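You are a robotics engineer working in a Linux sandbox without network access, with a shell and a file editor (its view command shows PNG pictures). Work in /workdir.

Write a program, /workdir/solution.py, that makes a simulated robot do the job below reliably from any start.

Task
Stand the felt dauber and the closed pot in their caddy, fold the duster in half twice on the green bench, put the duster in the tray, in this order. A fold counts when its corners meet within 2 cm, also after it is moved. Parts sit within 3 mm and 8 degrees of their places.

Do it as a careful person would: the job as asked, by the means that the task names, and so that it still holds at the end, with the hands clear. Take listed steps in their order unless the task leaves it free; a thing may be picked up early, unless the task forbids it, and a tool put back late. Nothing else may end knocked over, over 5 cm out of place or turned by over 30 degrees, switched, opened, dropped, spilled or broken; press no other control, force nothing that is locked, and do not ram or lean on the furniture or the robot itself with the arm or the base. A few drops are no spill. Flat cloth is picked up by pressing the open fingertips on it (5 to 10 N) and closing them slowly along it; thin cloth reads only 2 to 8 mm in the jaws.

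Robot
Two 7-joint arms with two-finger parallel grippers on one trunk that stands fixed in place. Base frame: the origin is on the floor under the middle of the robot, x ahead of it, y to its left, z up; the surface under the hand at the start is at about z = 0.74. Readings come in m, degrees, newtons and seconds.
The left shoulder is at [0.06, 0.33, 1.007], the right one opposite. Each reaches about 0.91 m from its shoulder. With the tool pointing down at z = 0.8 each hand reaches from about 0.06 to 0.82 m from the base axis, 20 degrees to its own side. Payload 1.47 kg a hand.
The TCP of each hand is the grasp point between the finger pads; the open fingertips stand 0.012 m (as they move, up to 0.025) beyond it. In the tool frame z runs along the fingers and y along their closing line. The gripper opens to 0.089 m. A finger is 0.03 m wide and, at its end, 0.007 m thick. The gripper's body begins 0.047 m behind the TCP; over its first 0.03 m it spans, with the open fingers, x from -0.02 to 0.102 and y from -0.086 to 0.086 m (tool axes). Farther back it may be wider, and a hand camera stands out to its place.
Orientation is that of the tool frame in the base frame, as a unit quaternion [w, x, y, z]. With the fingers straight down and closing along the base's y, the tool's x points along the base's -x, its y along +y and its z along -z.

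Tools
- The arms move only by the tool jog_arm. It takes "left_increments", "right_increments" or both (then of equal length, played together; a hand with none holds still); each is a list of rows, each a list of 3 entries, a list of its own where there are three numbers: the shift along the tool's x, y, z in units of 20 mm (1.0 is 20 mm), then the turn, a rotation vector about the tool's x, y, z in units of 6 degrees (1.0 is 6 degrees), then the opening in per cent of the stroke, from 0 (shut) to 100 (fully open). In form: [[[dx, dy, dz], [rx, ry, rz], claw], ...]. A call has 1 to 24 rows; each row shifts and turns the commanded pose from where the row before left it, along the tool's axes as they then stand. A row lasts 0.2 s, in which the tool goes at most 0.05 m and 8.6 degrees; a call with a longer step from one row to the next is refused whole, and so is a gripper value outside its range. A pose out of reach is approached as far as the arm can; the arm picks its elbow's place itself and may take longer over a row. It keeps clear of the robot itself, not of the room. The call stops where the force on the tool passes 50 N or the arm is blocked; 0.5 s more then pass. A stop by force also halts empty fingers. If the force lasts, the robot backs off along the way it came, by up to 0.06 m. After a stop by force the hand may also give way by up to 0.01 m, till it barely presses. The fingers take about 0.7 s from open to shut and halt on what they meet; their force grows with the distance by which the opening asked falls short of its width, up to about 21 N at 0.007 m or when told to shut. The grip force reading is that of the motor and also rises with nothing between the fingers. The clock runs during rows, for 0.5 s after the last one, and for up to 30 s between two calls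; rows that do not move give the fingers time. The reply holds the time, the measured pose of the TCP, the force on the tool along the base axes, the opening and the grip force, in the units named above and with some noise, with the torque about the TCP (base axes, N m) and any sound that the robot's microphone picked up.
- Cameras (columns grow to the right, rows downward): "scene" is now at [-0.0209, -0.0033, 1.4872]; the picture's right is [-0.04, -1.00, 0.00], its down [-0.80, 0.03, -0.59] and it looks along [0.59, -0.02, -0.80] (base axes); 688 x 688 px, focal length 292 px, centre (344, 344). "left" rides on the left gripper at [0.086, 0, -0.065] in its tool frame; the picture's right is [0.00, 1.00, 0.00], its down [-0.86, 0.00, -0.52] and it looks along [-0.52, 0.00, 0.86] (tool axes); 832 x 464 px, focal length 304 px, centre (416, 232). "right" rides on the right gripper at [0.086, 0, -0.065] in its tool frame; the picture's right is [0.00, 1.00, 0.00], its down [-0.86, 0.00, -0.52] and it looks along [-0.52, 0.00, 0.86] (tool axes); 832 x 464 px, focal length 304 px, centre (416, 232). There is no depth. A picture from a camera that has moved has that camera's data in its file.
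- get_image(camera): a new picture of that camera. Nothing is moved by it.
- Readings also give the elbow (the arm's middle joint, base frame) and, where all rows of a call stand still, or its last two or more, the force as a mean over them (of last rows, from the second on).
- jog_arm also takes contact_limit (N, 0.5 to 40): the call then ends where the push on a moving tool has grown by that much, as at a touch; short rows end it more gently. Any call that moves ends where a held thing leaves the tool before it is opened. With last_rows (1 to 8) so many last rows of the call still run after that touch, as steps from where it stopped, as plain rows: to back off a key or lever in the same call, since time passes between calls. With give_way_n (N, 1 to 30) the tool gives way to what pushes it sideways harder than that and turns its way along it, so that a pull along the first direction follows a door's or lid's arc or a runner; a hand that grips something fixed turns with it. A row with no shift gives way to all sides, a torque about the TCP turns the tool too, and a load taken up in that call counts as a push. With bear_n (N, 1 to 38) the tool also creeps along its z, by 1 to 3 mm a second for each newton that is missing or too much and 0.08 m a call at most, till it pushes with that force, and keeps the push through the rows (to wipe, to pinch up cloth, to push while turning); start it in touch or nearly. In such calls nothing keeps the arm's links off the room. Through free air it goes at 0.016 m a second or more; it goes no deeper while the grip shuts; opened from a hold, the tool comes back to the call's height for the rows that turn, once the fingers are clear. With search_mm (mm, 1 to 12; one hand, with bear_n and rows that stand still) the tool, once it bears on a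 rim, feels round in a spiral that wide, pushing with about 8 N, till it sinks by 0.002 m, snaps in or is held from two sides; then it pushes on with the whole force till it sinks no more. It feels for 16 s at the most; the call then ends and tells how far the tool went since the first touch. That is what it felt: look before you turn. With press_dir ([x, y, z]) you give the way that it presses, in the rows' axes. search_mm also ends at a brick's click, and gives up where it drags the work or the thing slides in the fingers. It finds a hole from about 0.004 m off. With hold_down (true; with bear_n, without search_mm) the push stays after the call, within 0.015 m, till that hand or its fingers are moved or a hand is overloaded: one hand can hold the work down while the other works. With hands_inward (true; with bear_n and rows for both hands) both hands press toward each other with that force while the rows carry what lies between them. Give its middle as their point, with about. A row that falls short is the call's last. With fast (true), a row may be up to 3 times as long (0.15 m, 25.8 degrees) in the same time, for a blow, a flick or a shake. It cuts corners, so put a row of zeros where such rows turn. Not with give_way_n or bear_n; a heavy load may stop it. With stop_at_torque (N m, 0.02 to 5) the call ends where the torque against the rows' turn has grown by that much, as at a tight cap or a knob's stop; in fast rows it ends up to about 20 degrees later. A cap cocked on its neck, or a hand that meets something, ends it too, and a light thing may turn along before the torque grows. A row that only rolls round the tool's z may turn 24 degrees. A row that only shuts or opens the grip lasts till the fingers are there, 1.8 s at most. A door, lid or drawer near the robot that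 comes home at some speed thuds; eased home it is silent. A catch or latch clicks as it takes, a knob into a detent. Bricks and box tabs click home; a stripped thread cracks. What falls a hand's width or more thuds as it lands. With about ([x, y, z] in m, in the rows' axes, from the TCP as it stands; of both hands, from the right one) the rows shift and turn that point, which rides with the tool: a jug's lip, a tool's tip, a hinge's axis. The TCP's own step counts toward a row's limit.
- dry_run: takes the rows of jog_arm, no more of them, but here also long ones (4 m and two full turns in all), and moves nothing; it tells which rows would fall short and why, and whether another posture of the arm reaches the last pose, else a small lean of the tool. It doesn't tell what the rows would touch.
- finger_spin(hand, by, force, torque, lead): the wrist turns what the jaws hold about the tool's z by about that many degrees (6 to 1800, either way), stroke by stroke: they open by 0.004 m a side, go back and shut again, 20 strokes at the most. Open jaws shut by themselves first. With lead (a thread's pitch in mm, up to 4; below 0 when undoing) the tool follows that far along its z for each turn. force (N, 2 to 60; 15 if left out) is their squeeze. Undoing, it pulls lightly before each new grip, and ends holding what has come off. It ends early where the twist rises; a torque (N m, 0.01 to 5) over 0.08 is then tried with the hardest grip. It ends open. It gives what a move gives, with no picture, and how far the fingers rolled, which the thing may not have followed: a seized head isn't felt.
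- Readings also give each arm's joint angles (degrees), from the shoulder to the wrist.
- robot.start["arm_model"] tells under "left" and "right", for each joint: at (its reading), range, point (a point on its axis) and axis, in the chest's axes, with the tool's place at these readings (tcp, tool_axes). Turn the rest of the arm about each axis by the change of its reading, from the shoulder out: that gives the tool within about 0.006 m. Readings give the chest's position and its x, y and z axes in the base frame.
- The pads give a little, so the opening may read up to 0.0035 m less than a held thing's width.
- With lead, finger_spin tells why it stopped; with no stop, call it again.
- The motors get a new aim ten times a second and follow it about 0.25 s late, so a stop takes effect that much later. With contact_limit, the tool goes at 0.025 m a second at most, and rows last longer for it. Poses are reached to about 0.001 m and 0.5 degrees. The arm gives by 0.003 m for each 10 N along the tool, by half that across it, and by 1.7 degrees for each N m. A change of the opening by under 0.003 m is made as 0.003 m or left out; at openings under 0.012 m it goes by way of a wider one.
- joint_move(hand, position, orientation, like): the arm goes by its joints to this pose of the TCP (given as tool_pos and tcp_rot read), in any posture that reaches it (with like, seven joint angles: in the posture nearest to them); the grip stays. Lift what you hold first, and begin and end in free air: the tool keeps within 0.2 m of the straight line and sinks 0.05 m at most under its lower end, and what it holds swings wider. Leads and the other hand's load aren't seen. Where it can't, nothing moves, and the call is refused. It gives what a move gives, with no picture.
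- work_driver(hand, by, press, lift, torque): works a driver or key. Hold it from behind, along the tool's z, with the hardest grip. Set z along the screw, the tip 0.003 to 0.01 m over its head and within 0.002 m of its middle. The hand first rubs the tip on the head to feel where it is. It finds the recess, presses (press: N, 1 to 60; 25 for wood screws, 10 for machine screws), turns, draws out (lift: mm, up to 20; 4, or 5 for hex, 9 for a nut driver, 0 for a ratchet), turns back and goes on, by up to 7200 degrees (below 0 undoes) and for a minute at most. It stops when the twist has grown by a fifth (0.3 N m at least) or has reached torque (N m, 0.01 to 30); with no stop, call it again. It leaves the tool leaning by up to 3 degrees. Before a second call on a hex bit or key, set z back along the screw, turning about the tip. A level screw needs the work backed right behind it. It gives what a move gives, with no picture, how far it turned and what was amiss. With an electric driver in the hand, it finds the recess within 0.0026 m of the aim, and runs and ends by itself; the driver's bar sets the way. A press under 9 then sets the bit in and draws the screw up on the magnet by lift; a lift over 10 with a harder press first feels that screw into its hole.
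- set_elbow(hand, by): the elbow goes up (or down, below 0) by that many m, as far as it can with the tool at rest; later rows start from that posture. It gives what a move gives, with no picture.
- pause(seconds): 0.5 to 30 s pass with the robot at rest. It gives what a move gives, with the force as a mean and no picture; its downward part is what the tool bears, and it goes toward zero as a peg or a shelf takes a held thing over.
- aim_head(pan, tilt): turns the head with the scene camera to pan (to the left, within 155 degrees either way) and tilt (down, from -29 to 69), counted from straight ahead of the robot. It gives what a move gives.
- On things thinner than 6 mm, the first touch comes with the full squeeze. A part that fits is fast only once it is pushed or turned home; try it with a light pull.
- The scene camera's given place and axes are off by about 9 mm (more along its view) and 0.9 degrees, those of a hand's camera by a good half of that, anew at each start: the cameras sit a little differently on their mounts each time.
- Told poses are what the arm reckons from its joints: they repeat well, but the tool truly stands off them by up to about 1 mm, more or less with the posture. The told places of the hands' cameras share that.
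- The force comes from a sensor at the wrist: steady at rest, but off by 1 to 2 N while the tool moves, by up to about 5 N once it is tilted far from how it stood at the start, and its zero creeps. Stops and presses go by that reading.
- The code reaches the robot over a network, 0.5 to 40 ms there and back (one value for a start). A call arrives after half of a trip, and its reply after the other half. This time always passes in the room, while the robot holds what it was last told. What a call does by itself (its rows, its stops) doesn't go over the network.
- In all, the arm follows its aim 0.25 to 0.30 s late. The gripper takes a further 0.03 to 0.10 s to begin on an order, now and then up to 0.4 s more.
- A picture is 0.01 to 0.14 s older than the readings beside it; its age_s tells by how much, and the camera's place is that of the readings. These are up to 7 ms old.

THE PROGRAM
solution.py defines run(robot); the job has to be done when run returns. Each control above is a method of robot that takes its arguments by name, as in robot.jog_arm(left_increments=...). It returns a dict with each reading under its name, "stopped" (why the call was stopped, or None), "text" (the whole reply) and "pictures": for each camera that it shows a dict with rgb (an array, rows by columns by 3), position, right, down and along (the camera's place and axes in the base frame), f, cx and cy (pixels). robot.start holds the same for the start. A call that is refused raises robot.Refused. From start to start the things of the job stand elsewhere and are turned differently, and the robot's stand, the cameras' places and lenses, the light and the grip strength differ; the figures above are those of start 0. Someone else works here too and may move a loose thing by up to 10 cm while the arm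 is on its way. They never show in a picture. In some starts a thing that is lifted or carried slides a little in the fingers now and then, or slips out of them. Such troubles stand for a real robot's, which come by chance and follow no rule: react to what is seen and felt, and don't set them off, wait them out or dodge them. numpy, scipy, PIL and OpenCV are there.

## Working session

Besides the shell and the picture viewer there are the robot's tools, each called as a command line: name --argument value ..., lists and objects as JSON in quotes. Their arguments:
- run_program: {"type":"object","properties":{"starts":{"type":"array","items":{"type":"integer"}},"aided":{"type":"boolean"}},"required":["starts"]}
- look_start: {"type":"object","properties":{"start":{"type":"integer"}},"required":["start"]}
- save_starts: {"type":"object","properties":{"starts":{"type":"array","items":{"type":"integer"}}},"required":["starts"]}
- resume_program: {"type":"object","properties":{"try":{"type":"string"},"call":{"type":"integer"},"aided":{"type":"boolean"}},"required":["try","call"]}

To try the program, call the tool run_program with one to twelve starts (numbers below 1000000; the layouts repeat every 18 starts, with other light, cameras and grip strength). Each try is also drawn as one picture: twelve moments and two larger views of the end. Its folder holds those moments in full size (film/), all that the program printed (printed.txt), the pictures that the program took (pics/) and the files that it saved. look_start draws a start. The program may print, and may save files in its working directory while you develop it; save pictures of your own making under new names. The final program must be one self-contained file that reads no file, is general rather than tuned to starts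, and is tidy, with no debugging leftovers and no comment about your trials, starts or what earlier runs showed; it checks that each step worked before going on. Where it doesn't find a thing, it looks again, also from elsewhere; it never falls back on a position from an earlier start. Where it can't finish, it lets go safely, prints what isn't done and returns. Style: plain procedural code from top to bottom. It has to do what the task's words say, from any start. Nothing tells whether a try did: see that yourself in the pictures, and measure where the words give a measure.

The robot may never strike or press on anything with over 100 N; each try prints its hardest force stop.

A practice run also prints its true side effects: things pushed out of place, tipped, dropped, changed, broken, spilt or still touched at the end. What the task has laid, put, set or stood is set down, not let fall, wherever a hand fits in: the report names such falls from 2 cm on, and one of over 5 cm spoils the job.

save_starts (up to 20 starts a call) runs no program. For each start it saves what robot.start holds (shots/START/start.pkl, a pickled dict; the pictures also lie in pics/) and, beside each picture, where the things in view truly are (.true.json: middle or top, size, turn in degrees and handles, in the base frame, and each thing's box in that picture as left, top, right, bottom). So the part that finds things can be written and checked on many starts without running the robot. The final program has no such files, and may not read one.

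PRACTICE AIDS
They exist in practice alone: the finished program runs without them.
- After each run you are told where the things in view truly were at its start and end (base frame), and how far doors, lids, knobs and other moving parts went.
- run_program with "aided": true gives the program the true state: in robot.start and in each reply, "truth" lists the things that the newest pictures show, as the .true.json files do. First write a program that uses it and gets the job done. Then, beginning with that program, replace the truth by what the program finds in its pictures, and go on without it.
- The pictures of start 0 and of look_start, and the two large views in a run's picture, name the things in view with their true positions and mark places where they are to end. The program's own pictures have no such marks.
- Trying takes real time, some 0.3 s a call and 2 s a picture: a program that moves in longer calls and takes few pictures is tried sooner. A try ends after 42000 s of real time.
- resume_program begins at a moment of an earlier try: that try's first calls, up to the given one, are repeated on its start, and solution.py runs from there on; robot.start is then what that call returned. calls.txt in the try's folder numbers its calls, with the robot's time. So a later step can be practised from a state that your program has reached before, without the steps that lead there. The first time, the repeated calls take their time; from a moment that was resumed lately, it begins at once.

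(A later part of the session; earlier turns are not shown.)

```bash
cd /workdir/src; cat d_cloth.py
```

```text
# ---------------------------------------------------------------- seeing the duster

EDGE = 0.31   # the duster's side
DEPTH = 0.029
BLUR = 0.004  # by how much cloth looks wider than it is


def area(outline):
    return np.sum(outline[:, 0] * np.roll(outline[:, 1], -1) - outline[:, 1] * np.roll(outline[:, 0], -1)) / 2


def cover(outline):
    return area(outline) / EDGE ** 2


def mark_out():
    """Finds the middle of the free patch of bench between its left edge and the rigid things."""
    near, left = S['corner']
    right = others()[:, 1].max() + 0.005
    S['patch'] = np.array([max(near + 0.025, 0.32) + EDGE / 2, min((left + right) / 2, right + 0.19, left - 0.165)])


def trace_duster(view, centre, z):
    """The duster's outline at height z, as points 1 mm apart that run anticlockwise, or None."""
    colour, grid = chart(view, view['colour'], centre, 0.35, z, 0.001)
    (near, left), x, y = S['corner'], grid[..., 0], grid[..., 1]
    green = (x > near + 0.01) & (y < left - 0.01) & (y > others()[:, 1].max() + 0.01)
    yellow = np.where(green, colour[..., 0] - colour[..., 1] > 0.42, colour[..., 1] < -0.33) & (y < left + 0.06)
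    yellow = cv2.morphologyEx(yellow.astype(np.uint8), cv2.MORPH_OPEN, np.ones((3, 3), np.uint8))
    contours = [c for c in cv2.findContours(yellow, cv2.RETR_EXTERNAL, cv2.CHAIN_APPROX_NONE)[0] if cv2.contourArea(c) > 5000]
    if not contours:
        return None
    columns, rows = max(contours, key=cv2.contourArea)[:, 0].T
    points = gaussian_filter1d(grid[rows, columns, :2], 1.5, axis=0, mode='wrap')
    run = np.r_[0, np.cumsum(length(np.diff(points, axis=0)))]
    points = np.stack([np.interp(np.arange(0, run[-1], 0.001), run, axis) for axis in points.T], 1)
    return points if area(points) > 0 else points[::-1]


def see_duster(centre, z=1.12):
    """Looks for the duster, first round centre, till all of it is in view. Its outline, or None."""
    spots = [S['patch'], AT['tray'][:2], AT['caddy'][:2]]
    for _ in range(5):
        hand = 'left' if centre[1] > S['patch'][1] - 0.15 else 'right'
        park(OTHER[hand])
        hover(hand, centre + [0, 0.4 * (z - 0.895)], z, 180 * SIDE[hand] + 90, 100)
        view = S['view'] = look(hand)
        outline = trace_duster(view, centre, BENCH + (0.01 if length(centre - AT['tray'][:2]) < 0.05 else 0.002))
        if outline is None:
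            centre, spots, z = spots[0], spots[1:] + spots[:1], 1.12
            continue
        rows = project(view, np.c_[outline, np.full(len(outline), BENCH)])[:, 1]
        if 3 < rows.min() and rows.max() < 320:
            break
        centre, z = (outline.min(0) + outline.max(0)) / 2 + [0, 0.03 if rows.min() <= 3 else -0.03], 1.12
    return outline


def vertices(outline):
    """The outline's sharp points: their numbers, the angles there and the directions that halve them."""
    ahead, behind = (bearing((np.roll(outline, k, 0) - outline).T) for k in (-25, 25))
    angle = (behind - ahead) % 360
    sharp = np.flatnonzero((angle == minimum_filter1d(angle, 41, mode='wrap')) & (angle < 150))
    return [(i, angle[i], heading(ahead[i] + angle[i] / 2)) for i in sharp]


def cramped(spot):
    return length(others()[:, :2] - spot).min() < 0.035


def by_hand(a, b):
    """Two spots in the order left hand, right hand."""
    return (a, b) if heading(60) @ (a - b) > 0 else (b, a)


def nearer_hand(spot):
    return min(SIDE, key=lambda hand: length(spot - shoulder(hand)[:2]))


def strain(hand, spot, line=None):
    """By how many degrees the hand has to lean to reach a spot on the bench."""
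    return length(leaned(hand, pose_of(hand, spot, BENCH + TIP, 0, (0, 0)), line)[4:6])


def best_edge(outline, inward=None):
    """The two vertices, in anticlockwise order, that look most like the ends of one of the duster's edges, or None.

    If a direction is given, the duster has to lie on that side of the edge.
    """
    choices = [(12, None)]
    points = [v for v in vertices(outline) if not cramped(outline[v[0]] + 0.03 * v[2])]
    for a in points:
        for b in points:
            ends, chord = outline[[a[0], b[0]]], outline[b[0]] - outline[a[0]]
            if 0.17 < length(chord) < EDGE + 0.05 and (inward is None or left_of(unit(chord)) @ inward > 0.8):
                between = np.roll(outline, -a[0], 0)[:(b[0] - a[0]) % len(outline)]
                bulge = abs((between - ends[0]) @ left_of(unit(chord))).max()
                flaw = abs(length(chord) - EDGE) / 0.03 + (abs(a[1] - 92) + abs(b[1] - 92)) / 30 + bulge / 0.02
                flaw += sum(map(strain, SIDE, by_hand(*ends))) / 8 - 0.7 * left_of(unit(chord)) @ S['hem']
                flaw += 1.5 * sum(length(ends - tried).max() < 0.04 for tried in S['in vain'])
                choices.append((flaw, (a, b)))
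    return min(choices, key=lambda choice: choice[0])[1]


def sides_of(outline):
    """The middles of the four sides of a duster that lies as a rectangle, anticlockwise, and how far its outline strays from them."""
    box = cv2.boxPoints(cv2.minAreaRect((outline * 1000).astype(np.float32))).astype(float) / 1000
    box = box if area(box) > 0 else box[::-1]
    middles, stray = [], 0
    for a, b in zip(box, np.roll(box, -1, 0)):
        along, inward = (outline - (a + b) / 2) @ unit(b - a), (outline - a) @ left_of(unit(b - a))
        side = (abs(along) < length(b - a) / 2 - 0.02) & (inward < np.ptp(inward) / 2)
        middles.append((a + b) / 2 + np.median(inward[side]) * left_of(unit(b - a)))
        stray = max(stray, np.ptp(inward[side]))
    return np.array(middles), stray


def side_facing(outline, way):
    """The middle of the side that faces this way, and the direction from there into the duster."""
    middles = sides_of(outline)[0]
    side = np.argmax(middles @ way)
    return middles[side], unit(middles[side - 2] - middles[side])


def lies_as(outline, long, short, slack, ragged=False):
    """True if the outline is a rectangle of about these measures, with straight sides unless they may be ragged."""
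    middles, stray = sides_of(outline)
    measures = np.sort(length(middles[:2] - middles[2:])) - BLUR
    return (ragged or stray < 2 * slack) and (abs(measures - [short, long]) < slack).all()


def is_square(outline):
    """True if the duster lies folded twice, even if its layers have shifted."""
    return outline is not None and lies_as(outline, EDGE / 2 + 0.008, EDGE / 2 - 0.005, 0.022, ragged=True)


def closed_corner(outline):
    """The corner where the two creases meet, and the direction in which it points."""
    outward = -unit(side_facing(outline, S['crease'])[1] + side_facing(outline, -left_of(S['crease']))[1])
    middle = sides_of(outline)[0].mean(0)
    return middle + outward * ((outline - middle) @ outward).max(), outward


def layer_edges(light):
    """Where a map shows fine lines that are dark toward its first rows, as the edges of layers are."""
    rows, columns = np.mgrid[-12:13, -12:13]
    strongest = 0
    for c, s in heading(np.arange(-75, 76, 10)).T:
        across, along = rows * c + columns * s, columns * c - rows * s
        fine, broad = (across * np.exp(-(across / blur) ** 2 / 2 - (along / 6) ** 2 / 2) / blur ** 3 for blur in (1.2, 4))
        strongest = np.maximum(strongest, cv2.filter2D(light, -1, (fine - broad) / (fine - broad)[across > 0].clip(0).sum()))
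    return (strongest > 0.03).astype(np.float32)


def stagger(outline):
    """Looks closely at the open corner of the folded duster. The way from the top layer's corner to the outermost one.

    The top layer ends as far out as a wedge can be pushed from the duster's middle without meeting an edge.
    """
    closed, inward = closed_corner(outline)
    corner = 2 * sides_of(outline)[0].mean(0) - closed
    hand = nearer_hand(corner)
    park(OTHER[hand])
    hover(hand, corner - 0.015 * inward, 0.83, nearest(bearing(inward), 180 * SIDE[hand]), 100, 10 * inward)
    view = look(hand)
    depth, aside = np.mgrid[-0.025:0.065:0.0005, -0.05:0.05:0.0005]
    spots = corner + depth[..., None] * inward + aside[..., None] * left_of(inward)
    pixels = project(view, np.dstack([spots, np.full(depth.shape, BENCH + (0.011 if from_tray(outline) < 0.15 else 0.006))]))
    edges = layer_edges(cv2.remap(view['colour'][..., 2].astype(np.float32), pixels.astype(np.float32), None, cv2.INTER_LINEAR))
    rows, columns = np.mgrid[0:61, -50:51]
    met = cv2.filter2D(edges, -1, (abs(columns) <= 0.65 * rows).astype(np.float32), anchor=(50, 0), borderType=cv2.BORDER_CONSTANT)
    regions = cv2.connectedComponents((met < 12).astype(np.uint8))[1]
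    top = spots[regions == regions[-1, 100]][0] - 0.003 * inward
    tips = outline[np.argmin(outline @ heading(bearing(inward) + np.array([-30, 0, 30])), 0)]
    return max(tips - top, key=length)


def corners_meet(outline):
    """True if the duster lies folded twice with its corners together. A top half that is too long shows in its measures."""
    return is_square(outline) and lies_as(outline, EDGE / 2 + 0.006, EDGE / 2, 0.012) and length(stagger(outline)) < 0.017


def from_tray(outline):
    """How far the duster reaches from the tray's middle toward any of its walls."""
    return abs((outline - AT['tray'][:2]) @ heading(AT['tray'][3] + np.array([0, 90]))).max()


# ---------------------------------------------------------------- touching the duster

def has_cloth(hand):
    return 0.0008 <= width(hand) < 0.03


def share(gap):
    return gap / STROKE * 100


def tips_at(hand, spot, height, lean=(0, 0), yaw=None, grip=None, line=None):
    """The pose that has the shut fingertips at this height over a spot."""
    pose = pose_of(hand, spot, BENCH + height + TIP, yaw, lean, grip)
    pose[:3] = np.r_[spot, BENCH + height] - TIP * frame(leaned(hand, pose, line))[:, 2]
    return leaned(hand, pose, line)


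def level_lean(hand, spot, along):
    """The lean that reaches a spot and keeps fingers level that are apart along a direction; none, if that takes too much."""
    lean = leaned(hand, pose_of(hand, spot, 0.86, 0, (0, 0)), left_of(along))[4:6]
    return lean if length(lean) < 22 else np.zeros(2)


def straddle(hand, spot, along, gap):
    """Brings the fingers over a spot, level with each other and a gap apart along a direction."""
    park(OTHER[hand])
    yaw = nearest(bearing(along) + 90, 180 * SIDE[hand], 180)
    return hover(hand, spot, 0.85, yaw, share(gap), level_lean(hand, spot, along))


def touch(hands):
    """Lowers the fingertips till they touch. Gives the loads that were felt just before."""
    travel({hand: [pose_of(hand, z=BENCH + 0.055)] for hand in hands}, rest=2)
    idle = [load(hand) for hand in hands]
    for hand in hands:
        move(hand, z=BENCH + 0.008, step=0.005, contact_limit=3)
    return idle


def gather(hands, force):
    """Presses the fingertips on the cloth and shuts them along it."""
    parts = np.r_[1, 1, 1, np.linspace(1, 0, 8), 0, 0]
    play({hand: [pose_of(hand, grip=AIM[hand][6] * part) for part in parts] for hand in hands}, bear_n=force)


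def pinch(hands, force=8):
    """Comes down on the cloth and gathers it, again where the fingers stay empty. True if each hand has it."""
    start = {hand: pose_of(hand, z=BENCH + 0.055) for hand in hands}
    for _ in range(2):
        travel({hand: [pose_of(hand, z=BENCH + 0.055), start[hand]] for hand in hands})
        touch(hands)
        gather(hands, force)
        hands = [hand for hand in hands if not has_cloth(hand)]
        if not hands:
            return True
        force = 10
    return False


def pinch_edge(hand, edge, inward, depth, most):
    """Pins all layers with one finger and pushes their edge up to it with the other.

    A bunch thicker than most lies crosswise and is gripped anew. Gives its first thickness, or None if the hand is empty.
    """
    span, tilt = depth + 0.007, 1.5
    if not straddle(hand, edge + inward * (depth - span / 2), inward, span):
        return None
    roll = AIM[hand][4:6].copy()
    move(hand, lean=roll + tilt * inward)
    idle = touch([hand])[0]
    for _ in range(3):
        play({hand: [pose_of(hand, lean=roll + tilt * inward)] * 5}, bear_n=10)
        force, torque = load(hand) - idle
        uneven = -(torque[:2] @ left_of(inward) + 0.02 * force[:2] @ inward) / max(force[2], 5) / (span + 0.007) - 0.05
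        if abs(uneven) < 0.15:
            break
        tilt += 1.6 * np.clip(uneven, -0.5, 0.5)
    pinned = AIM[hand][:2] + inward * span / 2

    def drawn_to(gaps):
        return {hand: [pose_of(hand, pinned - inward * gap / 2, lean=roll + tilt * span / max(gap, 0.02) * inward, grip=share(gap)) for gap in gaps]}

    play(drawn_to(np.r_[np.linspace(span, 0, 9)[1:], 0, 0]), bear_n=10)
    thickness = width(hand)
    for force in (4, 3):
        if width(hand) > most:
            play(drawn_to([0.02, 0.02]), bear_n=10)
            play(drawn_to([0.012, 0.006, 0, 0, 0]), bear_n=force)
    return thickness if has_cloth(hand) else release([hand])


def brush(hand, pinned, way):
    """Pins the cloth with one finger and strokes it with the other, which opens what is folded back on top."""
    if straddle(hand, pinned + 0.003 * way, way, 0.006):
        touch([hand])
        play({hand: [AIM[hand]] * 4}, bear_n=8)
        start = AIM[hand].copy()
        for gaps in (np.linspace(0.006, 0.084, 14), (0.084, 0.084)):
            if play({hand: [pose_of(hand, start[:2] + (gap / 2 - 0.003) * way, grip=share(gap)) for gap in gaps]}, bear_n=8):
                break
    rise(hand, 0.86)


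def release(hands, opening=30):
    """Opens the fingers where they are and lifts them clear."""
    travel({hand: [pose_of(hand, grip=opening)] for hand in hands}, rest=1)
    for hand in hands:
        rise(hand, 0.86)


def drape(hand, end, way):
    """Lowers cloth that hangs from one hand along a slope, so that it trails behind the hand, and lets go."""
    steps = ((-0.2, AIM[hand][2]), (-0.12, min(AIM[hand][2], 0.92)), (0, BENCH + 0.035))
    for _ in range(2):
        if travel({hand: [leaned(hand, pose_of(hand, end + s * way, z, lean=(0, 0))) for s, z in steps]}, 0.025) or not has_cloth(hand):
            break
    release([hand])
    S['hem'] = np.zeros(2)


def abandon():
    """After a grip is lost: lays down on the patch what a hand still holds."""
    keeper = next((hand for hand in SIDE if has_cloth(hand) and AIM[hand][2] > 0.8), None)
    release([hand for hand in SIDE if hand != keeper])
    if keeper:
        park(OTHER[keeper])
        drape(keeper, S['patch'] - [0.11, 0], heading(180))


def pair_turn():
    return nearest(bearing(AIM['left'] - AIM['right']), 60)


def hover_pair(a, b, opening):
    """Brings the hands over two spots, with their fingers closing across the line between them. True if they got there."""
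    a, b = by_hand(a, b)
    turn = nearest(bearing(a - b), 60)
    leans = [level_lean(hand, spot, heading(turn + 90)) for hand, spot in zip(SIDE, (a, b))]
    return (hover('left', a, 0.85, turn + 180, opening, leans[0]) and hover('right', b - [0, 0.15], 0.85, turn - 180, opening)
            and hover('right', b, 0.85, AIM['right'][3], lean=leans[1]))


def carry_pair(steps, span=None, step=0.025, lean=(0, 0), **options):
    """Moves both hands as one through steps of (middle, z, turn, opening); a z of None keeps the height. True if they got through."""
    span, now = span or length((AIM['left'] - AIM['right'])[:2]), pair_turn()
    return travel({hand: [leaned(hand, pose_of(hand, middle + side * span / 2 * heading(turn), z, AIM[hand][3] + turn - now, lean, grip))
                          for middle, z, turn, grip in steps] for hand, side in SIDE.items()}, step, **options)


def lift_pair(first, spot, z):
    """Lifts the cloth to the first height, then on to z over a spot, with the hands side by side."""
    middle, turn = (AIM['left'] + AIM['right'])[:2] / 2, pair_turn()
    steps = [(middle + t * (spot - middle), first + (z - first) * min(1.5 * t, 1), turn + t * (90 - turn), 0) for t in np.linspace(0, 1, 7)]
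    return carry_pair(steps + steps[-1:] * 3) and all(map(has_cloth, SIDE))


def stretch():
    """Draws the hands apart till the cloth between them is taut. The span to go on with, or None if a hand has lost it."""
    travel({hand: [pose_of(hand, (AIM[hand][0], S['patch'][1] + side * 0.2))] for hand, side in SIDE.items()}, 0.005, contact_limit=2.5)
    return length((pos('left') - pos('right'))[:2]) - 0.007 if all(map(has_cloth, SIDE)) else None


# ---------------------------------------------------------------- spreading the duster

def shake_out(outline):
    """Lifts the duster by a single layer, so that it falls open, and lays it on the patch."""
    points = sorted(vertices(outline), key=lambda v: v[1])
    spots = [outline[i] + (0.03 if angle < 70 else 0.055) * halving for i, angle, halving in points]
    spots = sorted([spot for spot in spots if not cramped(spot)] or [outline.mean(0)],
                   key=lambda spot: sum(length(spot - tried).min() < 0.03 for tried in S['in vain']))[:3]
    for spot in spots:
        S['in vain'].append(np.array([spot]))
        hand = nearer_hand(spot)
        if straddle(hand, spot, left_of(unit(spot - shoulder(hand)[:2])), 0.04) and pinch([hand], 6) and (width(hand) < 0.005 or spot is spots[-1]):
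            rise(hand, 1.15)
            return drape(hand, S['patch'] - [0.11, 0], heading(180))
        release([hand])


def spread(outline, a, b, top_only, over):
    """Takes the duster by two vertices, stretches it in the air and draws it down on the patch, turned over if that is asked.

    The edge that was held lands pointing forward, with a pleat behind it.
    """
    inward = left_of(unit(outline[b[0]] - outline[a[0]]))
    deep, opening, force = (0.013, 45, 6) if top_only else (0.005, 55, 8) if cover(outline) < 0.5 else (0.026, 45, 8)
    if not (hover_pair(*[outline[i] + 0.029 * halving + deep * inward for i, _, halving in (a, b)], opening) and pinch(SIDE, force)):
        return release(SIDE)
    way = heading(0 if (inward @ left_of(heading(pair_turn())) > 0) != over else 180)
    end = np.array([0.615 if way[0] > 0 else np.clip(S['corner'][0] + 0.15, 0.44, 0.48), S['patch'][1]])
    span = lift_pair(0.82, end - 0.26 * way, 1.06) and stretch()
    slope, landing = ([(end + s * way, z, 90, 0) for s, z in steps] for steps in (
        ((-0.27, 1.04), (-0.24, 0.99), (-0.12, 0.895)), ((-0.01, 0.815), (0.008, 0.81), (0, 0.774))))
    if not (span and carry_pair(slope, span) and carry_pair(landing, span, 0.018, 25 * way)):
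        return abandon()
    for _ in range(2):
        if carry_pair([(end + s * way, z, 90, 25) for s, z in ((0, 0.775), (0, 0.775), (0, 0.775), (-0.025, 0.825))], span, 0.02, 25 * way):
            break
    release(SIDE, 25)
    S['hem'] = way


def tug(outline, way):
    """Slides the duster by the very edge that faces this way, which draws out pleats, and a hem under the opposite edge."""
    middle, inward = side_facing(outline, way)
    along, depth = (outline - middle) @ left_of(inward), (outline - middle) @ inward
    spots = [middle + aside * left_of(inward) + (0.005 + depth[(abs(along - aside) < 0.012) & (depth < 0.1)].max(initial=-0.02)) * inward
             for aside in (-0.1, 0.1)]
    middle = np.mean(spots, 0)
    end = np.array([np.clip(middle[0] + 0.13 * way[0], max(S['corner'][0] + 0.015, 0.3), 0.76), S['patch'][1]])
    if (end - middle) @ way > 0.02 and hover_pair(*spots, 0):
        touch(SIDE)
        carry_pair([(middle, None, pair_turn(), 0)] * 2 + [(end, None, 90, 0)], step=0.018, bear_n=3)
        release(SIDE, 0)


# ---------------------------------------------------------------- folding the duster

def fold_sheet(outline):
    """Lifts the flat duster along a middle line, so that the halves hang together, and lays it down as a strip."""
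    middles = sides_of(outline)[0]
    lines = [by_hand(a + 0.018 * unit(b - a), b + 0.018 * unit(a - b)) for a, b in zip(middles[:2], middles[2:])]
    for line in sorted(lines, key=lambda ends: sum(map(strain, SIDE, ends)) - 6 * abs(unit(ends[0] - ends[1])[0])):
        if hover_pair(*line, 50):
            break
        park('right')
    else:
        return
    if not pinch(SIDE):
        return release(SIDE)
    way = heading(180)
    end = S['patch'] + 0.14 * way
    span = lift_pair(0.925, end - 0.28 * way, 0.925) and stretch()
    slope = ((-0.27, 0.905), (-0.17, 0.88), (-0.12, 0.85), (-0.06, 0.8), (-0.02, 0.775), (0, 0.772))
    if not (span and carry_pair([(end + s * way, z, 90, 0) for s, z in slope], span, 0.02)):
        return abandon()
    for _ in range(2):
        if carry_pair([(end + s * way, z, 90, 20) for s, z in ((0, 0.772), (0, 0.776), (0.04, 0.782), (0.04, 0.86))], step=0.02):
            break
    S['hem'] = np.zeros(2)


def fold_strip(outline):
    """Takes both layers at the strip's right end and carries them over in an arc to its left end."""
    middles = sides_of(outline)[0]
    start, goal = sorted(middles[np.argmax(length(middles[:2] - middles[2:]))::2], key=lambda middle: middle[1])
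    way, depth = unit(goal - start), 0.042
    S['crease'] = -way
    thickness = pinch_edge('left', start, way, depth, 0.0078)
    if not thickness:
        return
    doubled = 0.0055 < thickness < 0.0078
    radius = (length(goal - start) - (0.004 if doubled else 0.013)) / 2 - depth
    way = unit(way - 0.018 * left_of(way))
    arc = [(radius * (1 - np.cos(a)), radius * np.sin(a), np.interp(a, [1.05, 2.6], [0, 30]), 0) for a in np.radians(np.r_[15:151:15, 162, 172])]
    off = [(2 * radius, 0.014, 30, 25)] * 3 + [(2 * radius + 0.025, 0.053, 30, 25), (2 * radius + 0.025, 0.078, 0, 25)]
    arc, off = ([tips_at('left', start + (depth + s) * way, height + 0.002, -lean * way, grip=grip) for s, height, lean, grip in steps] for steps in (arc, off))
    if travel({'left': arc}, 0.02) and not travel({'left': off}, 0.02):
        travel({'left': off[2:]}, 0.02)
    release(['left'])


def pat(outline):
    """Brushes the open side of the folded duster, which the grip has bent up, outward and presses it down."""
    edge, inward = side_facing(outline, -S['crease'])
    for aside in (0, 0.055):
        spot = edge + aside * left_of(inward)
        if straddle('left', spot + 0.075 * inward, left_of(inward), 0):
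            travel({'left': [tips_at('left', spot + s * inward, height) for s, height in ((0.075, 0.018), (0.02, 0.012))]}, 0.015)
            move('left', z=BENCH + 0.008, step=0.005, contact_limit=3)
            play({'left': [AIM['left']] * 6}, bear_n=15)
    rise('left', 0.86)


def ears(outline):
    """The corners of the open duster that are turned in: where each belongs and the direction in which it should point."""
    middles = sides_of(outline)[0]
    corners = middles + np.roll(middles, 1, 0) - middles.mean(0)
    ways = [unit(corner - middles.mean(0)) for corner in corners]
    return [(corner, way) for corner, way in zip(corners, ways) if ((outline - corner) @ way).max() < -0.012]


def is_flat(outline):
    return cover(outline) > 0.975 and lies_as(outline, EDGE, EDGE, 0.011) and not ears(outline)


def lay_flat(outline):
    """Works on the duster till it lies flat and open. Its outline, or None.

    A corner that stays tucked under is brought to the top by turning the duster over, and is brushed out there.
    """
    S['hem'], S['in vain'], tugs, fails, stuck = np.zeros(2), [], 0, 0, 0
    for _ in range(70):
        if outline is None or is_flat(outline):
            return outline
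        before, edge = outline, best_edge(outline)
        nearly = not tugs and cover(outline) > 0.9
        stuck += nearly
        if tugs and cover(outline) > (0.74 if tugs == 3 else 0.84):
            tug(outline, S['hem'] if tugs % 2 else -S['hem'])
            outline, tugs = see_duster(S['patch']), tugs - 1
        elif nearly and stuck % 4 == 3:
            for corner, way in ears(outline):
                brush(nearer_hand(corner), corner - 0.095 * way, way)
            outline = see_duster(S['patch'])
        elif edge and fails < 3 and from_tray(outline) > 0.14:
            spread(outline, *edge, top_only=fails > 0 and cover(outline) < 0.6, over=nearly and stuck % 4 == 2)
            outline, tugs = see_duster(S['patch']), 3 * S['hem'].any()
            if outline is not None:
                fails = fails + 1 if cover(outline) < min(cover(before) + 0.1, 0.74) else 0
                if length(outline.mean(0) - before.mean(0)) < 0.02:
                    S['in vain'].append(before[[edge[0][0], edge[1][0]]])
        else:
            shake_out(outline)
            outline, tugs, fails = see_duster(S['patch']), 0, 0
    return None


def fold_duster():
    """Spreads the duster and folds it twice, starting over where a step has gone wrong. Its outline when folded, or None."""
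    outline = see_duster(S['patch'])
    for _ in range(12):
        outline = lay_flat(outline)
        if outline is None:
            break
        fold_sheet(outline)
        outline = see_duster(S['patch'])
        if outline is not None and lies_as(outline, EDGE, EDGE / 2, 0.008):
            fold_strip(outline)
            outline = see_duster(S['patch'] + [-0.06, 0.08], 0.97)
            if is_square(outline):
                pat(outline)
                outline = see_duster(outline.mean(0), 0.97)
            if corners_meet(outline):
                return outline
    return None


# ---------------------------------------------------------------- the duster into the tray

def tow_path(start, outward, way, goal):
    """Spots and directions for a hand that tows the duster from start to goal, so that it follows on a smooth curve and ends in line with way."""
    first, last = start - 0.085 * outward, goal - 0.19 * way
    t = np.linspace(0, 1, 17)[:, None]
    curve = (1 - t) ** 3 * first + 3 * t * (1 - t) ** 2 * (first + 0.05 * outward) + 3 * t ** 2 * (1 - t) * (last - 0.09 * way) + t ** 3 * last
    ways = np.vstack([outward, [unit(d) for d in curve[2:] - curve[:-2]], [way] * 7])
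    return np.vstack([curve, np.linspace(last, goal - 0.085 * way, 7)[1:]]) + 0.085 * ways, ways


def draw_in(outline):
    """Takes the folded duster by its last crease and tows it low over the rim into the tray. True if it was let go there."""
    edge, inward = side_facing(outline, S['crease'])
    way = heading(nearest(AT['tray'][3], -90, 90))
    if not pinch_edge('right', edge, inward, DEPTH, 0.0085):
        return False
    goal = AT['tray'][:2] + (0.083 - DEPTH) * way
    spots, ways = tow_path(AIM['right'][:2], -inward, way, goal)
    yaws = AIM['right'][3] + nearest(bearing(ways.T) - bearing(-inward), 0)
    heights = np.minimum(np.interp(length(spots - goal), [0, 0.02, 0.06], [0.014, 0.035, 0.05]), 0.02 + 0.5 * length(spots - spots[0]))
    arrived = travel({'right': [tips_at('right', spot, height, yaw=yaw) for spot, height, yaw in zip(spots, heights, yaws)]}, 0.015)
    S['crease'] = way
    release(['right'], 25)
    return arrived


def see_in_tray():
    """Looks at the duster in the tray and finds the tray anew. The duster's outline, or None."""
    outline = see_duster(AT['tray'][:2], 0.97)
    tray = find(S['view'], 'tray', AT['tray'], 0.05)
    if tray is None:
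        survey(['tray'])
    else:
        AT['tray'] = tray
    return outline


def lay_in_tray(outline):
    """Brings the folded duster into the tray. True if it is seen to lie there with its corners together."""
    if not draw_in(outline):
        return False
    outline = see_in_tray()
    return corners_meet(outline) and from_tray(outline) < 0.1
```

```bash
cd /workdir/src; cat a_motion.py e_main.py c_parts.py
```

```text
"""Stands the dauber and the closed pot in their caddy, folds the duster twice and lays it in the tray.

A pose is [x, y, z, yaw, lean x, lean y, opening]: the TCP in metres, the turn of the hand about the upright
and the lean of its fingertips in degrees, and the opening in per cent.
"""
import cv2
import numpy as np
from scipy.ndimage import gaussian_filter1d, minimum_filter1d
from scipy.optimize import least_squares
from scipy.spatial.transform import Rotation as Rot

BENCH = 0.74     # height of the bench
TIP = 0.025      # from the TCP to the tips of the shut fingers
STROKE = 0.0888  # full opening of the fingers
SIDE = {'left': 1, 'right': -1}
OTHER = {'left': 'right', 'right': 'left'}
S = {}    # the robot, its last reply and what has been measured
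AIM = {}  # the commanded pose of each hand
AT = {}   # where each rigid thing was last seen


def heading(degrees):
    return np.array([np.cos(np.radians(degrees)), np.sin(np.radians(degrees))])


def bearing(vector):
    return np.degrees(np.arctan2(vector[1], vector[0]))


def length(vector):
    return np.linalg.norm(vector, axis=-1)


def unit(vector):
    return vector / max(length(vector), 1e-9)


def left_of(vector):
    return np.array([-vector[1], vector[0]])


def nearest(angle, wanted, period=360):
    return wanted + (angle - wanted + period / 2) % period - period / 2


# ---------------------------------------------------------------- moving

def pos(hand):
    return np.array(S['reply'][hand + '_tool_pos'], float)


def width(hand):
    return S['reply'][hand + '_grip_width']


def load(hand):
    """The force and the torque on the tool."""
    return np.array([S['reply'][hand + '_force'], S['reply'][hand + '_torque']])


def frame(pose):
    """The tool's axes in a pose."""
    lean = Rot.from_rotvec(np.radians([pose[5], -pose[4], 0]))
    return (lean * Rot.from_euler('z', pose[3], degrees=True)).as_matrix() @ np.diag([-1., 1, -1])


def measured(hand):
    """The pose that the readings tell."""
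    w, x, y, z = S['reply'][hand + '_tcp_rot']
    axes = Rot.from_quat([x, y, z, w]).as_matrix()
    lean = np.degrees(np.arccos(np.clip(-axes[2, 2], -1, 1))) * unit(axes[:2, 2])
    upright = Rot.from_rotvec(np.radians([-lean[1], lean[0], 0])).as_matrix() @ axes
    return np.r_[pos(hand), nearest(bearing(-upright[:, 0]), AIM[hand][3]), lean, AIM[hand][6]]


def pose_of(hand, xy=None, z=None, yaw=None, lean=None, grip=None):
    """The hand's commanded pose with some entries changed."""
    pose = AIM[hand].copy()
    for value, entry in ((xy, slice(0, 2)), (z, 2), (yaw, 3), (lean, slice(4, 6)), (grip, 6)):
        if value is not None:
            pose[entry] = value
    return pose


def shoulder(hand):
    return S['chest'] + S['model'][hand]['point'][0]


def wrist_ray(hand, pose):
    return pose[:3] - 0.247 * frame(pose)[:, 2] - shoulder(hand)


def in_reach(hand, pose):
    return 0.235 < length(wrist_ray(hand, pose)) < 0.705


def leaned(hand, pose, line=None):
    """The pose with as much added lean as brings it within reach; if a line is given, along that line only."""
    pose, away = pose.copy(), unit((pose[:3] - shoulder(hand))[:2])
    if line is not None:
        away = line * np.sign(line @ away)
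    while not in_reach(hand, pose) and length(pose[4:6]) < 45:
        pose[4:6] += away * np.sign(length(wrist_ray(hand, pose)) - 0.5)
    return pose


def forward(hand, joints):
    """Elbow, TCP and tool axes at these joint angles."""
    model = S['model'][hand]
    turns = Rot.from_rotvec(np.array(model['axis']) * np.radians(joints - model['at'])[:, None]).as_matrix()
    axes, shift, points = np.eye(3), S['chest'], []
    for turn, point in zip(turns, np.array(model['point'])):
        points.append(axes @ point + shift)
        shift = shift + axes @ (point - turn @ point)
        axes = axes @ turn
    return points[3], axes @ model['tcp'] + shift, axes @ np.array(model['tool_axes']).T


def posture(hand, pose):
    """Joint angles that reach the pose with the elbow swung outward, or None."""
    side, wanted, ray = SIDE[hand], frame(pose), unit(wrist_ray(hand, pose))
    outward = unit(side * np.cross([0, 0, 1], ray))
    normal = heading(-30) @ [outward, side * np.cross(ray, outward)]

    def miss(joints):
        elbow, tcp, axes = forward(hand, joints)
        return np.r_[tcp - pose[:3], 0.3 * Rot.from_matrix(wanted.T @ axes).as_rotvec(), 0.05 * (elbow - shoulder(hand)) @ normal]

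    limits = np.array(S['model'][hand]['range']) + [6, -6]
    limits[1, 0] = 0
    guess = [-side * bearing(ray) - 60, 40, 70, 120, -35, 55, side * (pose[3] - bearing(ray)) - 155]
    solved = least_squares(miss, np.clip(guess, limits[:, 0] + 1, limits[:, 1] - 1), bounds=limits.T, x_scale=50, max_nfev=60)
    return solved.x if length(solved.fun[:6]) < 0.001 else None


def swing(hand, pose):
    """Moves by the joints into a roomy posture. True if that was possible."""
    joints = posture(hand, pose)
    if joints is None:
        return False
    x, y, z, w = Rot.from_matrix(frame(pose)).as_quat()
    try:
        S['reply'] = S['robot'].joint_move(hand=hand, position=pose[:3].tolist(), orientation=[w, x, y, z], like=joints.tolist())
    except S['robot'].Refused:
        return False
    AIM[hand] = np.r_[pose[:6], AIM[hand][6]]
    if S['reply']['stopped']:
        AIM[hand] = measured(hand)
    return not S['reply']['stopped']


def play(paths, **options):
    """Runs equally long lists of poses, one row each. True if they were run to the end."""
    for first in range(0, len(next(iter(paths.values()))), 24):
        rows = {hand + '_increments': [] for hand in paths}
        for hand, poses in paths.items():
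            for pose in poses[first:first + 24]:
                back = frame(AIM[hand]).T
                shift = back @ (pose[:3] - AIM[hand][:3]) / 0.02
                turn = np.degrees(Rot.from_matrix(back @ frame(pose)).as_rotvec()) / 6
                rows[hand + '_increments'].append([shift.tolist(), turn.tolist(), float(np.clip(pose[6], 0, 100))])
                AIM[hand] = pose
        S['reply'] = S['robot'].jog_arm(**rows, **options)
        cut = S['reply']['stopped'] or 'out of reach' in S['reply']['text']
        for hand in paths:
            if cut or 'bear_n' in options or length(pos(hand) - AIM[hand][:3]) > 0.015:
                AIM[hand] = measured(hand)
        if cut:
            return False
    return True


def travel(ways, step=0.035, rest=0, **options):
    """Takes one hand, or both in step, through their lists of poses."""
    paths = {hand: [AIM[hand]] for hand in ways}
    for goals in zip(*ways.values()):
        changes = [goal - paths[hand][-1] for hand, goal in zip(ways, goals)]
        count = max(max(length(d[:3]) / step, (abs(d[3]) + length(d[4:6])) / 8, 1) for d in changes)
        for hand, goal in zip(ways, goals):
            paths[hand] += list(np.linspace(paths[hand][-1], goal, int(np.ceil(count - 1e-6)) + 1)[1:])
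    return play({hand: path[1:] + [path[-1]] * rest for hand, path in paths.items()}, **options)


def move(hand, xy=None, z=None, yaw=None, lean=None, grip=None, **options):
    return travel({hand: [pose_of(hand, xy, z, yaw, lean, grip)]}, **options)


def rise(hand, z):
    """Lifts a hand that is lower than z. A stop that letting go has caused is passed over."""
    for _ in range(2):
        if AIM[hand][2] < z - 0.005:
            travel({hand: [leaned(hand, pose_of(hand, z=z))]})


def hover(hand, xy, z, yaw, grip=None, lean=(0, 0)):
    """Takes an empty hand over everything on the bench to a pose. True if it got there."""
    goal = leaned(hand, pose_of(hand, xy, z, yaw, lean, grip))
    far = length(goal[:2] - AIM[hand][:2]) > 0.2 or abs(yaw - AIM[hand][3]) > 40
    level = max(z, 0.98 if far else 0.85)
    rise(hand, level)
    above = leaned(hand, pose_of(hand, xy, level, yaw, lean, grip))
    if far:
        swing(hand, above)
    return travel({hand: [above, goal]}) or travel({hand: [above, goal]})


def park(hand):
    """Takes a hand out of the other one's way, sideways at first where the two are close."""
    spot, gap = np.array([0.42, SIDE[hand] * 0.56]), (AIM[hand] - AIM[OTHER[hand]])[:2]
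    if length(AIM[hand][:2] - spot) > 0.02:
        if length(gap) < 0.26:
            travel({hand: [leaned(hand, pose_of(hand, AIM[OTHER[hand]][:2] + 0.28 * unit(gap), max(AIM[hand][2], 0.88)))]})
        hover(hand, spot, 1.06, 270 if hand == 'left' else -150, 100)


# ---------------------------------------------------------------- the job

def begin(robot):
    S.update(robot=robot, reply=robot.start, model=robot.start['arm_model'], chest=np.array(robot.start['chest position']))
    AT.clear()
    for hand, side in SIDE.items():
        picture = robot.start['pictures'][hand]['rgb']
        S[hand + ' mount'], S[hand + ' green'] = find_mount(picture), bench_colour(picture)
        yaw = bearing(pos(hand) - shoulder(hand)) + side * (robot.start[hand + '_joint angles'][6] + 170)
        AIM[hand] = np.array([0, 0, 0, yaw, 0, 0, 100.])
        AIM[hand] = measured(hand)


def do_job():
    """Does the steps in their order. Gives what is not done, or None."""
    hover('left', (0.42, 0.42), 1.08, 270)
    S['corner'] = find_bench(look('left'))
    if not survey(['caddy', 'dauber', 'pot', 'lid', 'tray']):
        return 'nothing is put away, since the caddy, the tray or one of the parts was not found'
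    for name in ('dauber', 'pot', 'lid'):
        if not stow(name):
            return f'the {name} is not in its place, and the steps after that are left'
    for _ in range(10):
        survey(['tray'])
        mark_out()
        outline = fold_duster()
        if outline is None:
            return 'the duster is not folded and not in the tray'
        if lay_in_tray(outline):
            return next((f'the {name} has left its place' for name in ('dauber', 'lid') if not stow(name)), None)
    return 'the duster does not lie folded in the tray'


def set_down(hand):
    """Lowers what the hand still holds till it bears, and lets go."""
    AIM[hand] = measured(hand)
    if 0.0008 < width(hand) < 0.06 and S['reply'][hand + '_grip_force'] > 3:
        move(hand, z=BENCH + TIP + 0.005, grip=0, step=0.005, contact_limit=4)
    release([hand], 100)


def run(robot):
    begin(robot)
    try:
        left_over = do_job()
    except robot.Refused as refusal:
        left_over = f'the job was broken off, since the robot refused a move ({refusal})'
        for hand in SIDE:
            set_down(hand)
    for hand in SIDE:
        park(hand)
    print(f'Not done: {left_over}.' if left_over else 'Done.')


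# ---------------------------------------------------------------- dauber, pot and lid

# For each part: the height of the grip over its foot, its width there and the opening to come down with.
GRIPS = {'dauber': (0.047, 0.019, 50), 'pot': (0.041, 0.049, 80), 'lid': (0.045, 0.018, 50)}
YAW = {'left': 255, 'right': -90}


def survey(names, first=0):
    """Looks over the bench, stretch by stretch, till these things are found. True if all are."""
    park('left')
    missing = set(names)
    for offset in np.roll([(0.15, -0.44), (0.1, -0.56), (0.2, -0.26), (0.36, -0.42), (0.06, -0.36), (0.3, -0.6)], -first, 0):
        spot = S['corner'] + offset
        hover('right', (max(spot[0], 0.32), spot[1]), 1.05, -90, 100)
        view = look('right')
        for name in sorted(missing):
            place = find(view, name, spot, 0.2)
            if place is not None:
                AT[name] = place
                missing.remove(name)
        if not missing:
            return True
    return False


def footing(name):
    """The height of what a part stands on that is not in its seat."""
    if name == 'lid' and length((AT['lid'] - AT['pot'])[:2]) < 0.025:
        return AT['pot'][2] + 0.03
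    offset = (AT[name] - AT['caddy'])[:2] @ heading(AT['caddy'][3] + np.array([0, 90]))
    return BENCH + 0.016 * (abs(offset) < [0.0675, 0.034]).all()


def inspect(hand, name, yaw):
    """Comes nearer to a part and finds it anew, till it is where it was expected. True if it is."""
    for z in (0.95, 0.87, 0.87, 0.87):
        hover(hand, AT[name][:2], z, yaw, 100)
        place = find(look(hand), name, AT[name], 0.04, footing(name))
        if place is None:
            return False
        shift, AT[name] = length((place - AT[name])[:2]), place
        if z < 0.9 and shift < 0.008:
            return True
    return False


def seat_of(name):
    return placed(np.array(SEATS[name]), AT['caddy'])


def others(name=None):
    """Points on the rigid things besides this one."""
    return np.vstack([placed(THINGS[other][0], AT[other]) for other in AT if other != name])


def choose_grip(name):
    """A hand that reaches the part and its seat, and a yaw at which the fingers have room."""
    near = others(name) - AT[name][:3]
    near = near[near[:, 2] > 0.02, :2]
    choices = []
    for hand in ('right', 'left'):
        for turn in (0, -30, 30, -60, 60, -90):
            yaw = YAW[hand] + turn
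            crowd = np.sum((abs(near @ heading(yaw)) < 0.022) & (abs(near @ heading(yaw + 90)) < GRIPS[name][2] / 200 * STROKE + 0.02))
            lean = sum(length(leaned(hand, pose_of(hand, spot[:2], BENCH + 0.05, yaw, (0, 0)))[4:6]) for spot in (AT[name], seat_of(name)))
            choices.append((lean + crowd, len(choices), hand, yaw))
    return min(choices)[2:]


def holds(hand, name):
    return abs(width(hand) - GRIPS[name][1]) < 0.006


def pick(hand, name):
    """Comes down on a standing part and grips it. True if it is held."""
    height, _, opening = GRIPS[name]
    move(hand, AT[name][:2], AT[name][2] + height + 0.05, grip=opening, rest=1)
    if move(hand, z=AT[name][2] + height, lean=(0, 0), step=0.005, contact_limit=4):
        move(hand, grip=0)
    return holds(hand, name)


def let_go(hand, name):
    move(hand, grip=(GRIPS[name][1] + 0.014) / STROKE * 100, rest=1)
    rise(hand, 0.86)


def carry(hand, name, spot):
    """Carries the held part just over what is in the way, to above a spot. True if it is still held."""
    points, way = others(name), spot[:2] - AIM[hand][:2]
    along = np.clip((points[:, :2] - AIM[hand][:2]) @ unit(way), 0, length(way))
    in_way = length(points[:, :2] - AIM[hand][:2] - np.outer(along, unit(way))) < THINGS[name][2] / 2 + 0.012
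    z = np.max(points[in_way, 2], initial=spot[2] + 0.012) + 0.012 + GRIPS[name][0]
    travel({hand: [pose_of(hand, z=z), pose_of(hand, spot[:2], z, YAW[hand], (0, 0))]}, step=0.02, rest=1)
    return holds(hand, name)


def insert(hand, name):
    """Lowers the held part into its seat, feeling for it if need be. True if it has sunk in."""
    home = seat_of(name)[2] + GRIPS[name][0]
    if move(hand, z=home - 0.006, step=0.005, contact_limit=4):
        return False
    if pos(hand)[2] < home + 0.016:
        play({hand: [AIM[hand]] * 8}, bear_n=10)
        if pos(hand)[2] > home + 0.007:
            play({hand: [AIM[hand]] * 3}, bear_n=10, search_mm=6)
    return pos(hand)[2] < home + 0.007


def seated(hand, name):
    """Looks at the caddy from above. True if the part is seen in its seat."""
    for _ in range(2):
        hover(hand, seat_of('pot')[:2] / 2 + seat_of('dauber')[:2] / 2, 0.9, YAW[hand], 100)
        view = look(hand)
        caddy = find(view, 'caddy', AT['caddy'], 0.04)
        if caddy is not None:
            AT['caddy'] = caddy
            seat = seat_of(name)
            place = find(view, name, seat, 0.02, seat[2])
            if place is not None:
                AT[name] = place
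            return place is not None and length(place[:2] - seat[:2]) < 0.004
        if not survey(['caddy']):
            return False
    return False


def stow(name):
    """Brings a part to its seat. True once it is seen there."""
    for attempt in range(6):
        hand, yaw = choose_grip(name)
        park(OTHER[hand])
        if seated(hand, name):
            return True
        if not inspect(hand, name, yaw):
            survey([name], attempt)
            continue
        start = AT[name].copy()
        if pick(hand, name) and carry(hand, name, seat_of(name)) and not insert(hand, name) and carry(hand, name, start):
            move(hand, z=start[2] + GRIPS[name][0] - 0.01, step=0.005, contact_limit=4)
        let_go(hand, name)
    return seated(hand, name)
```

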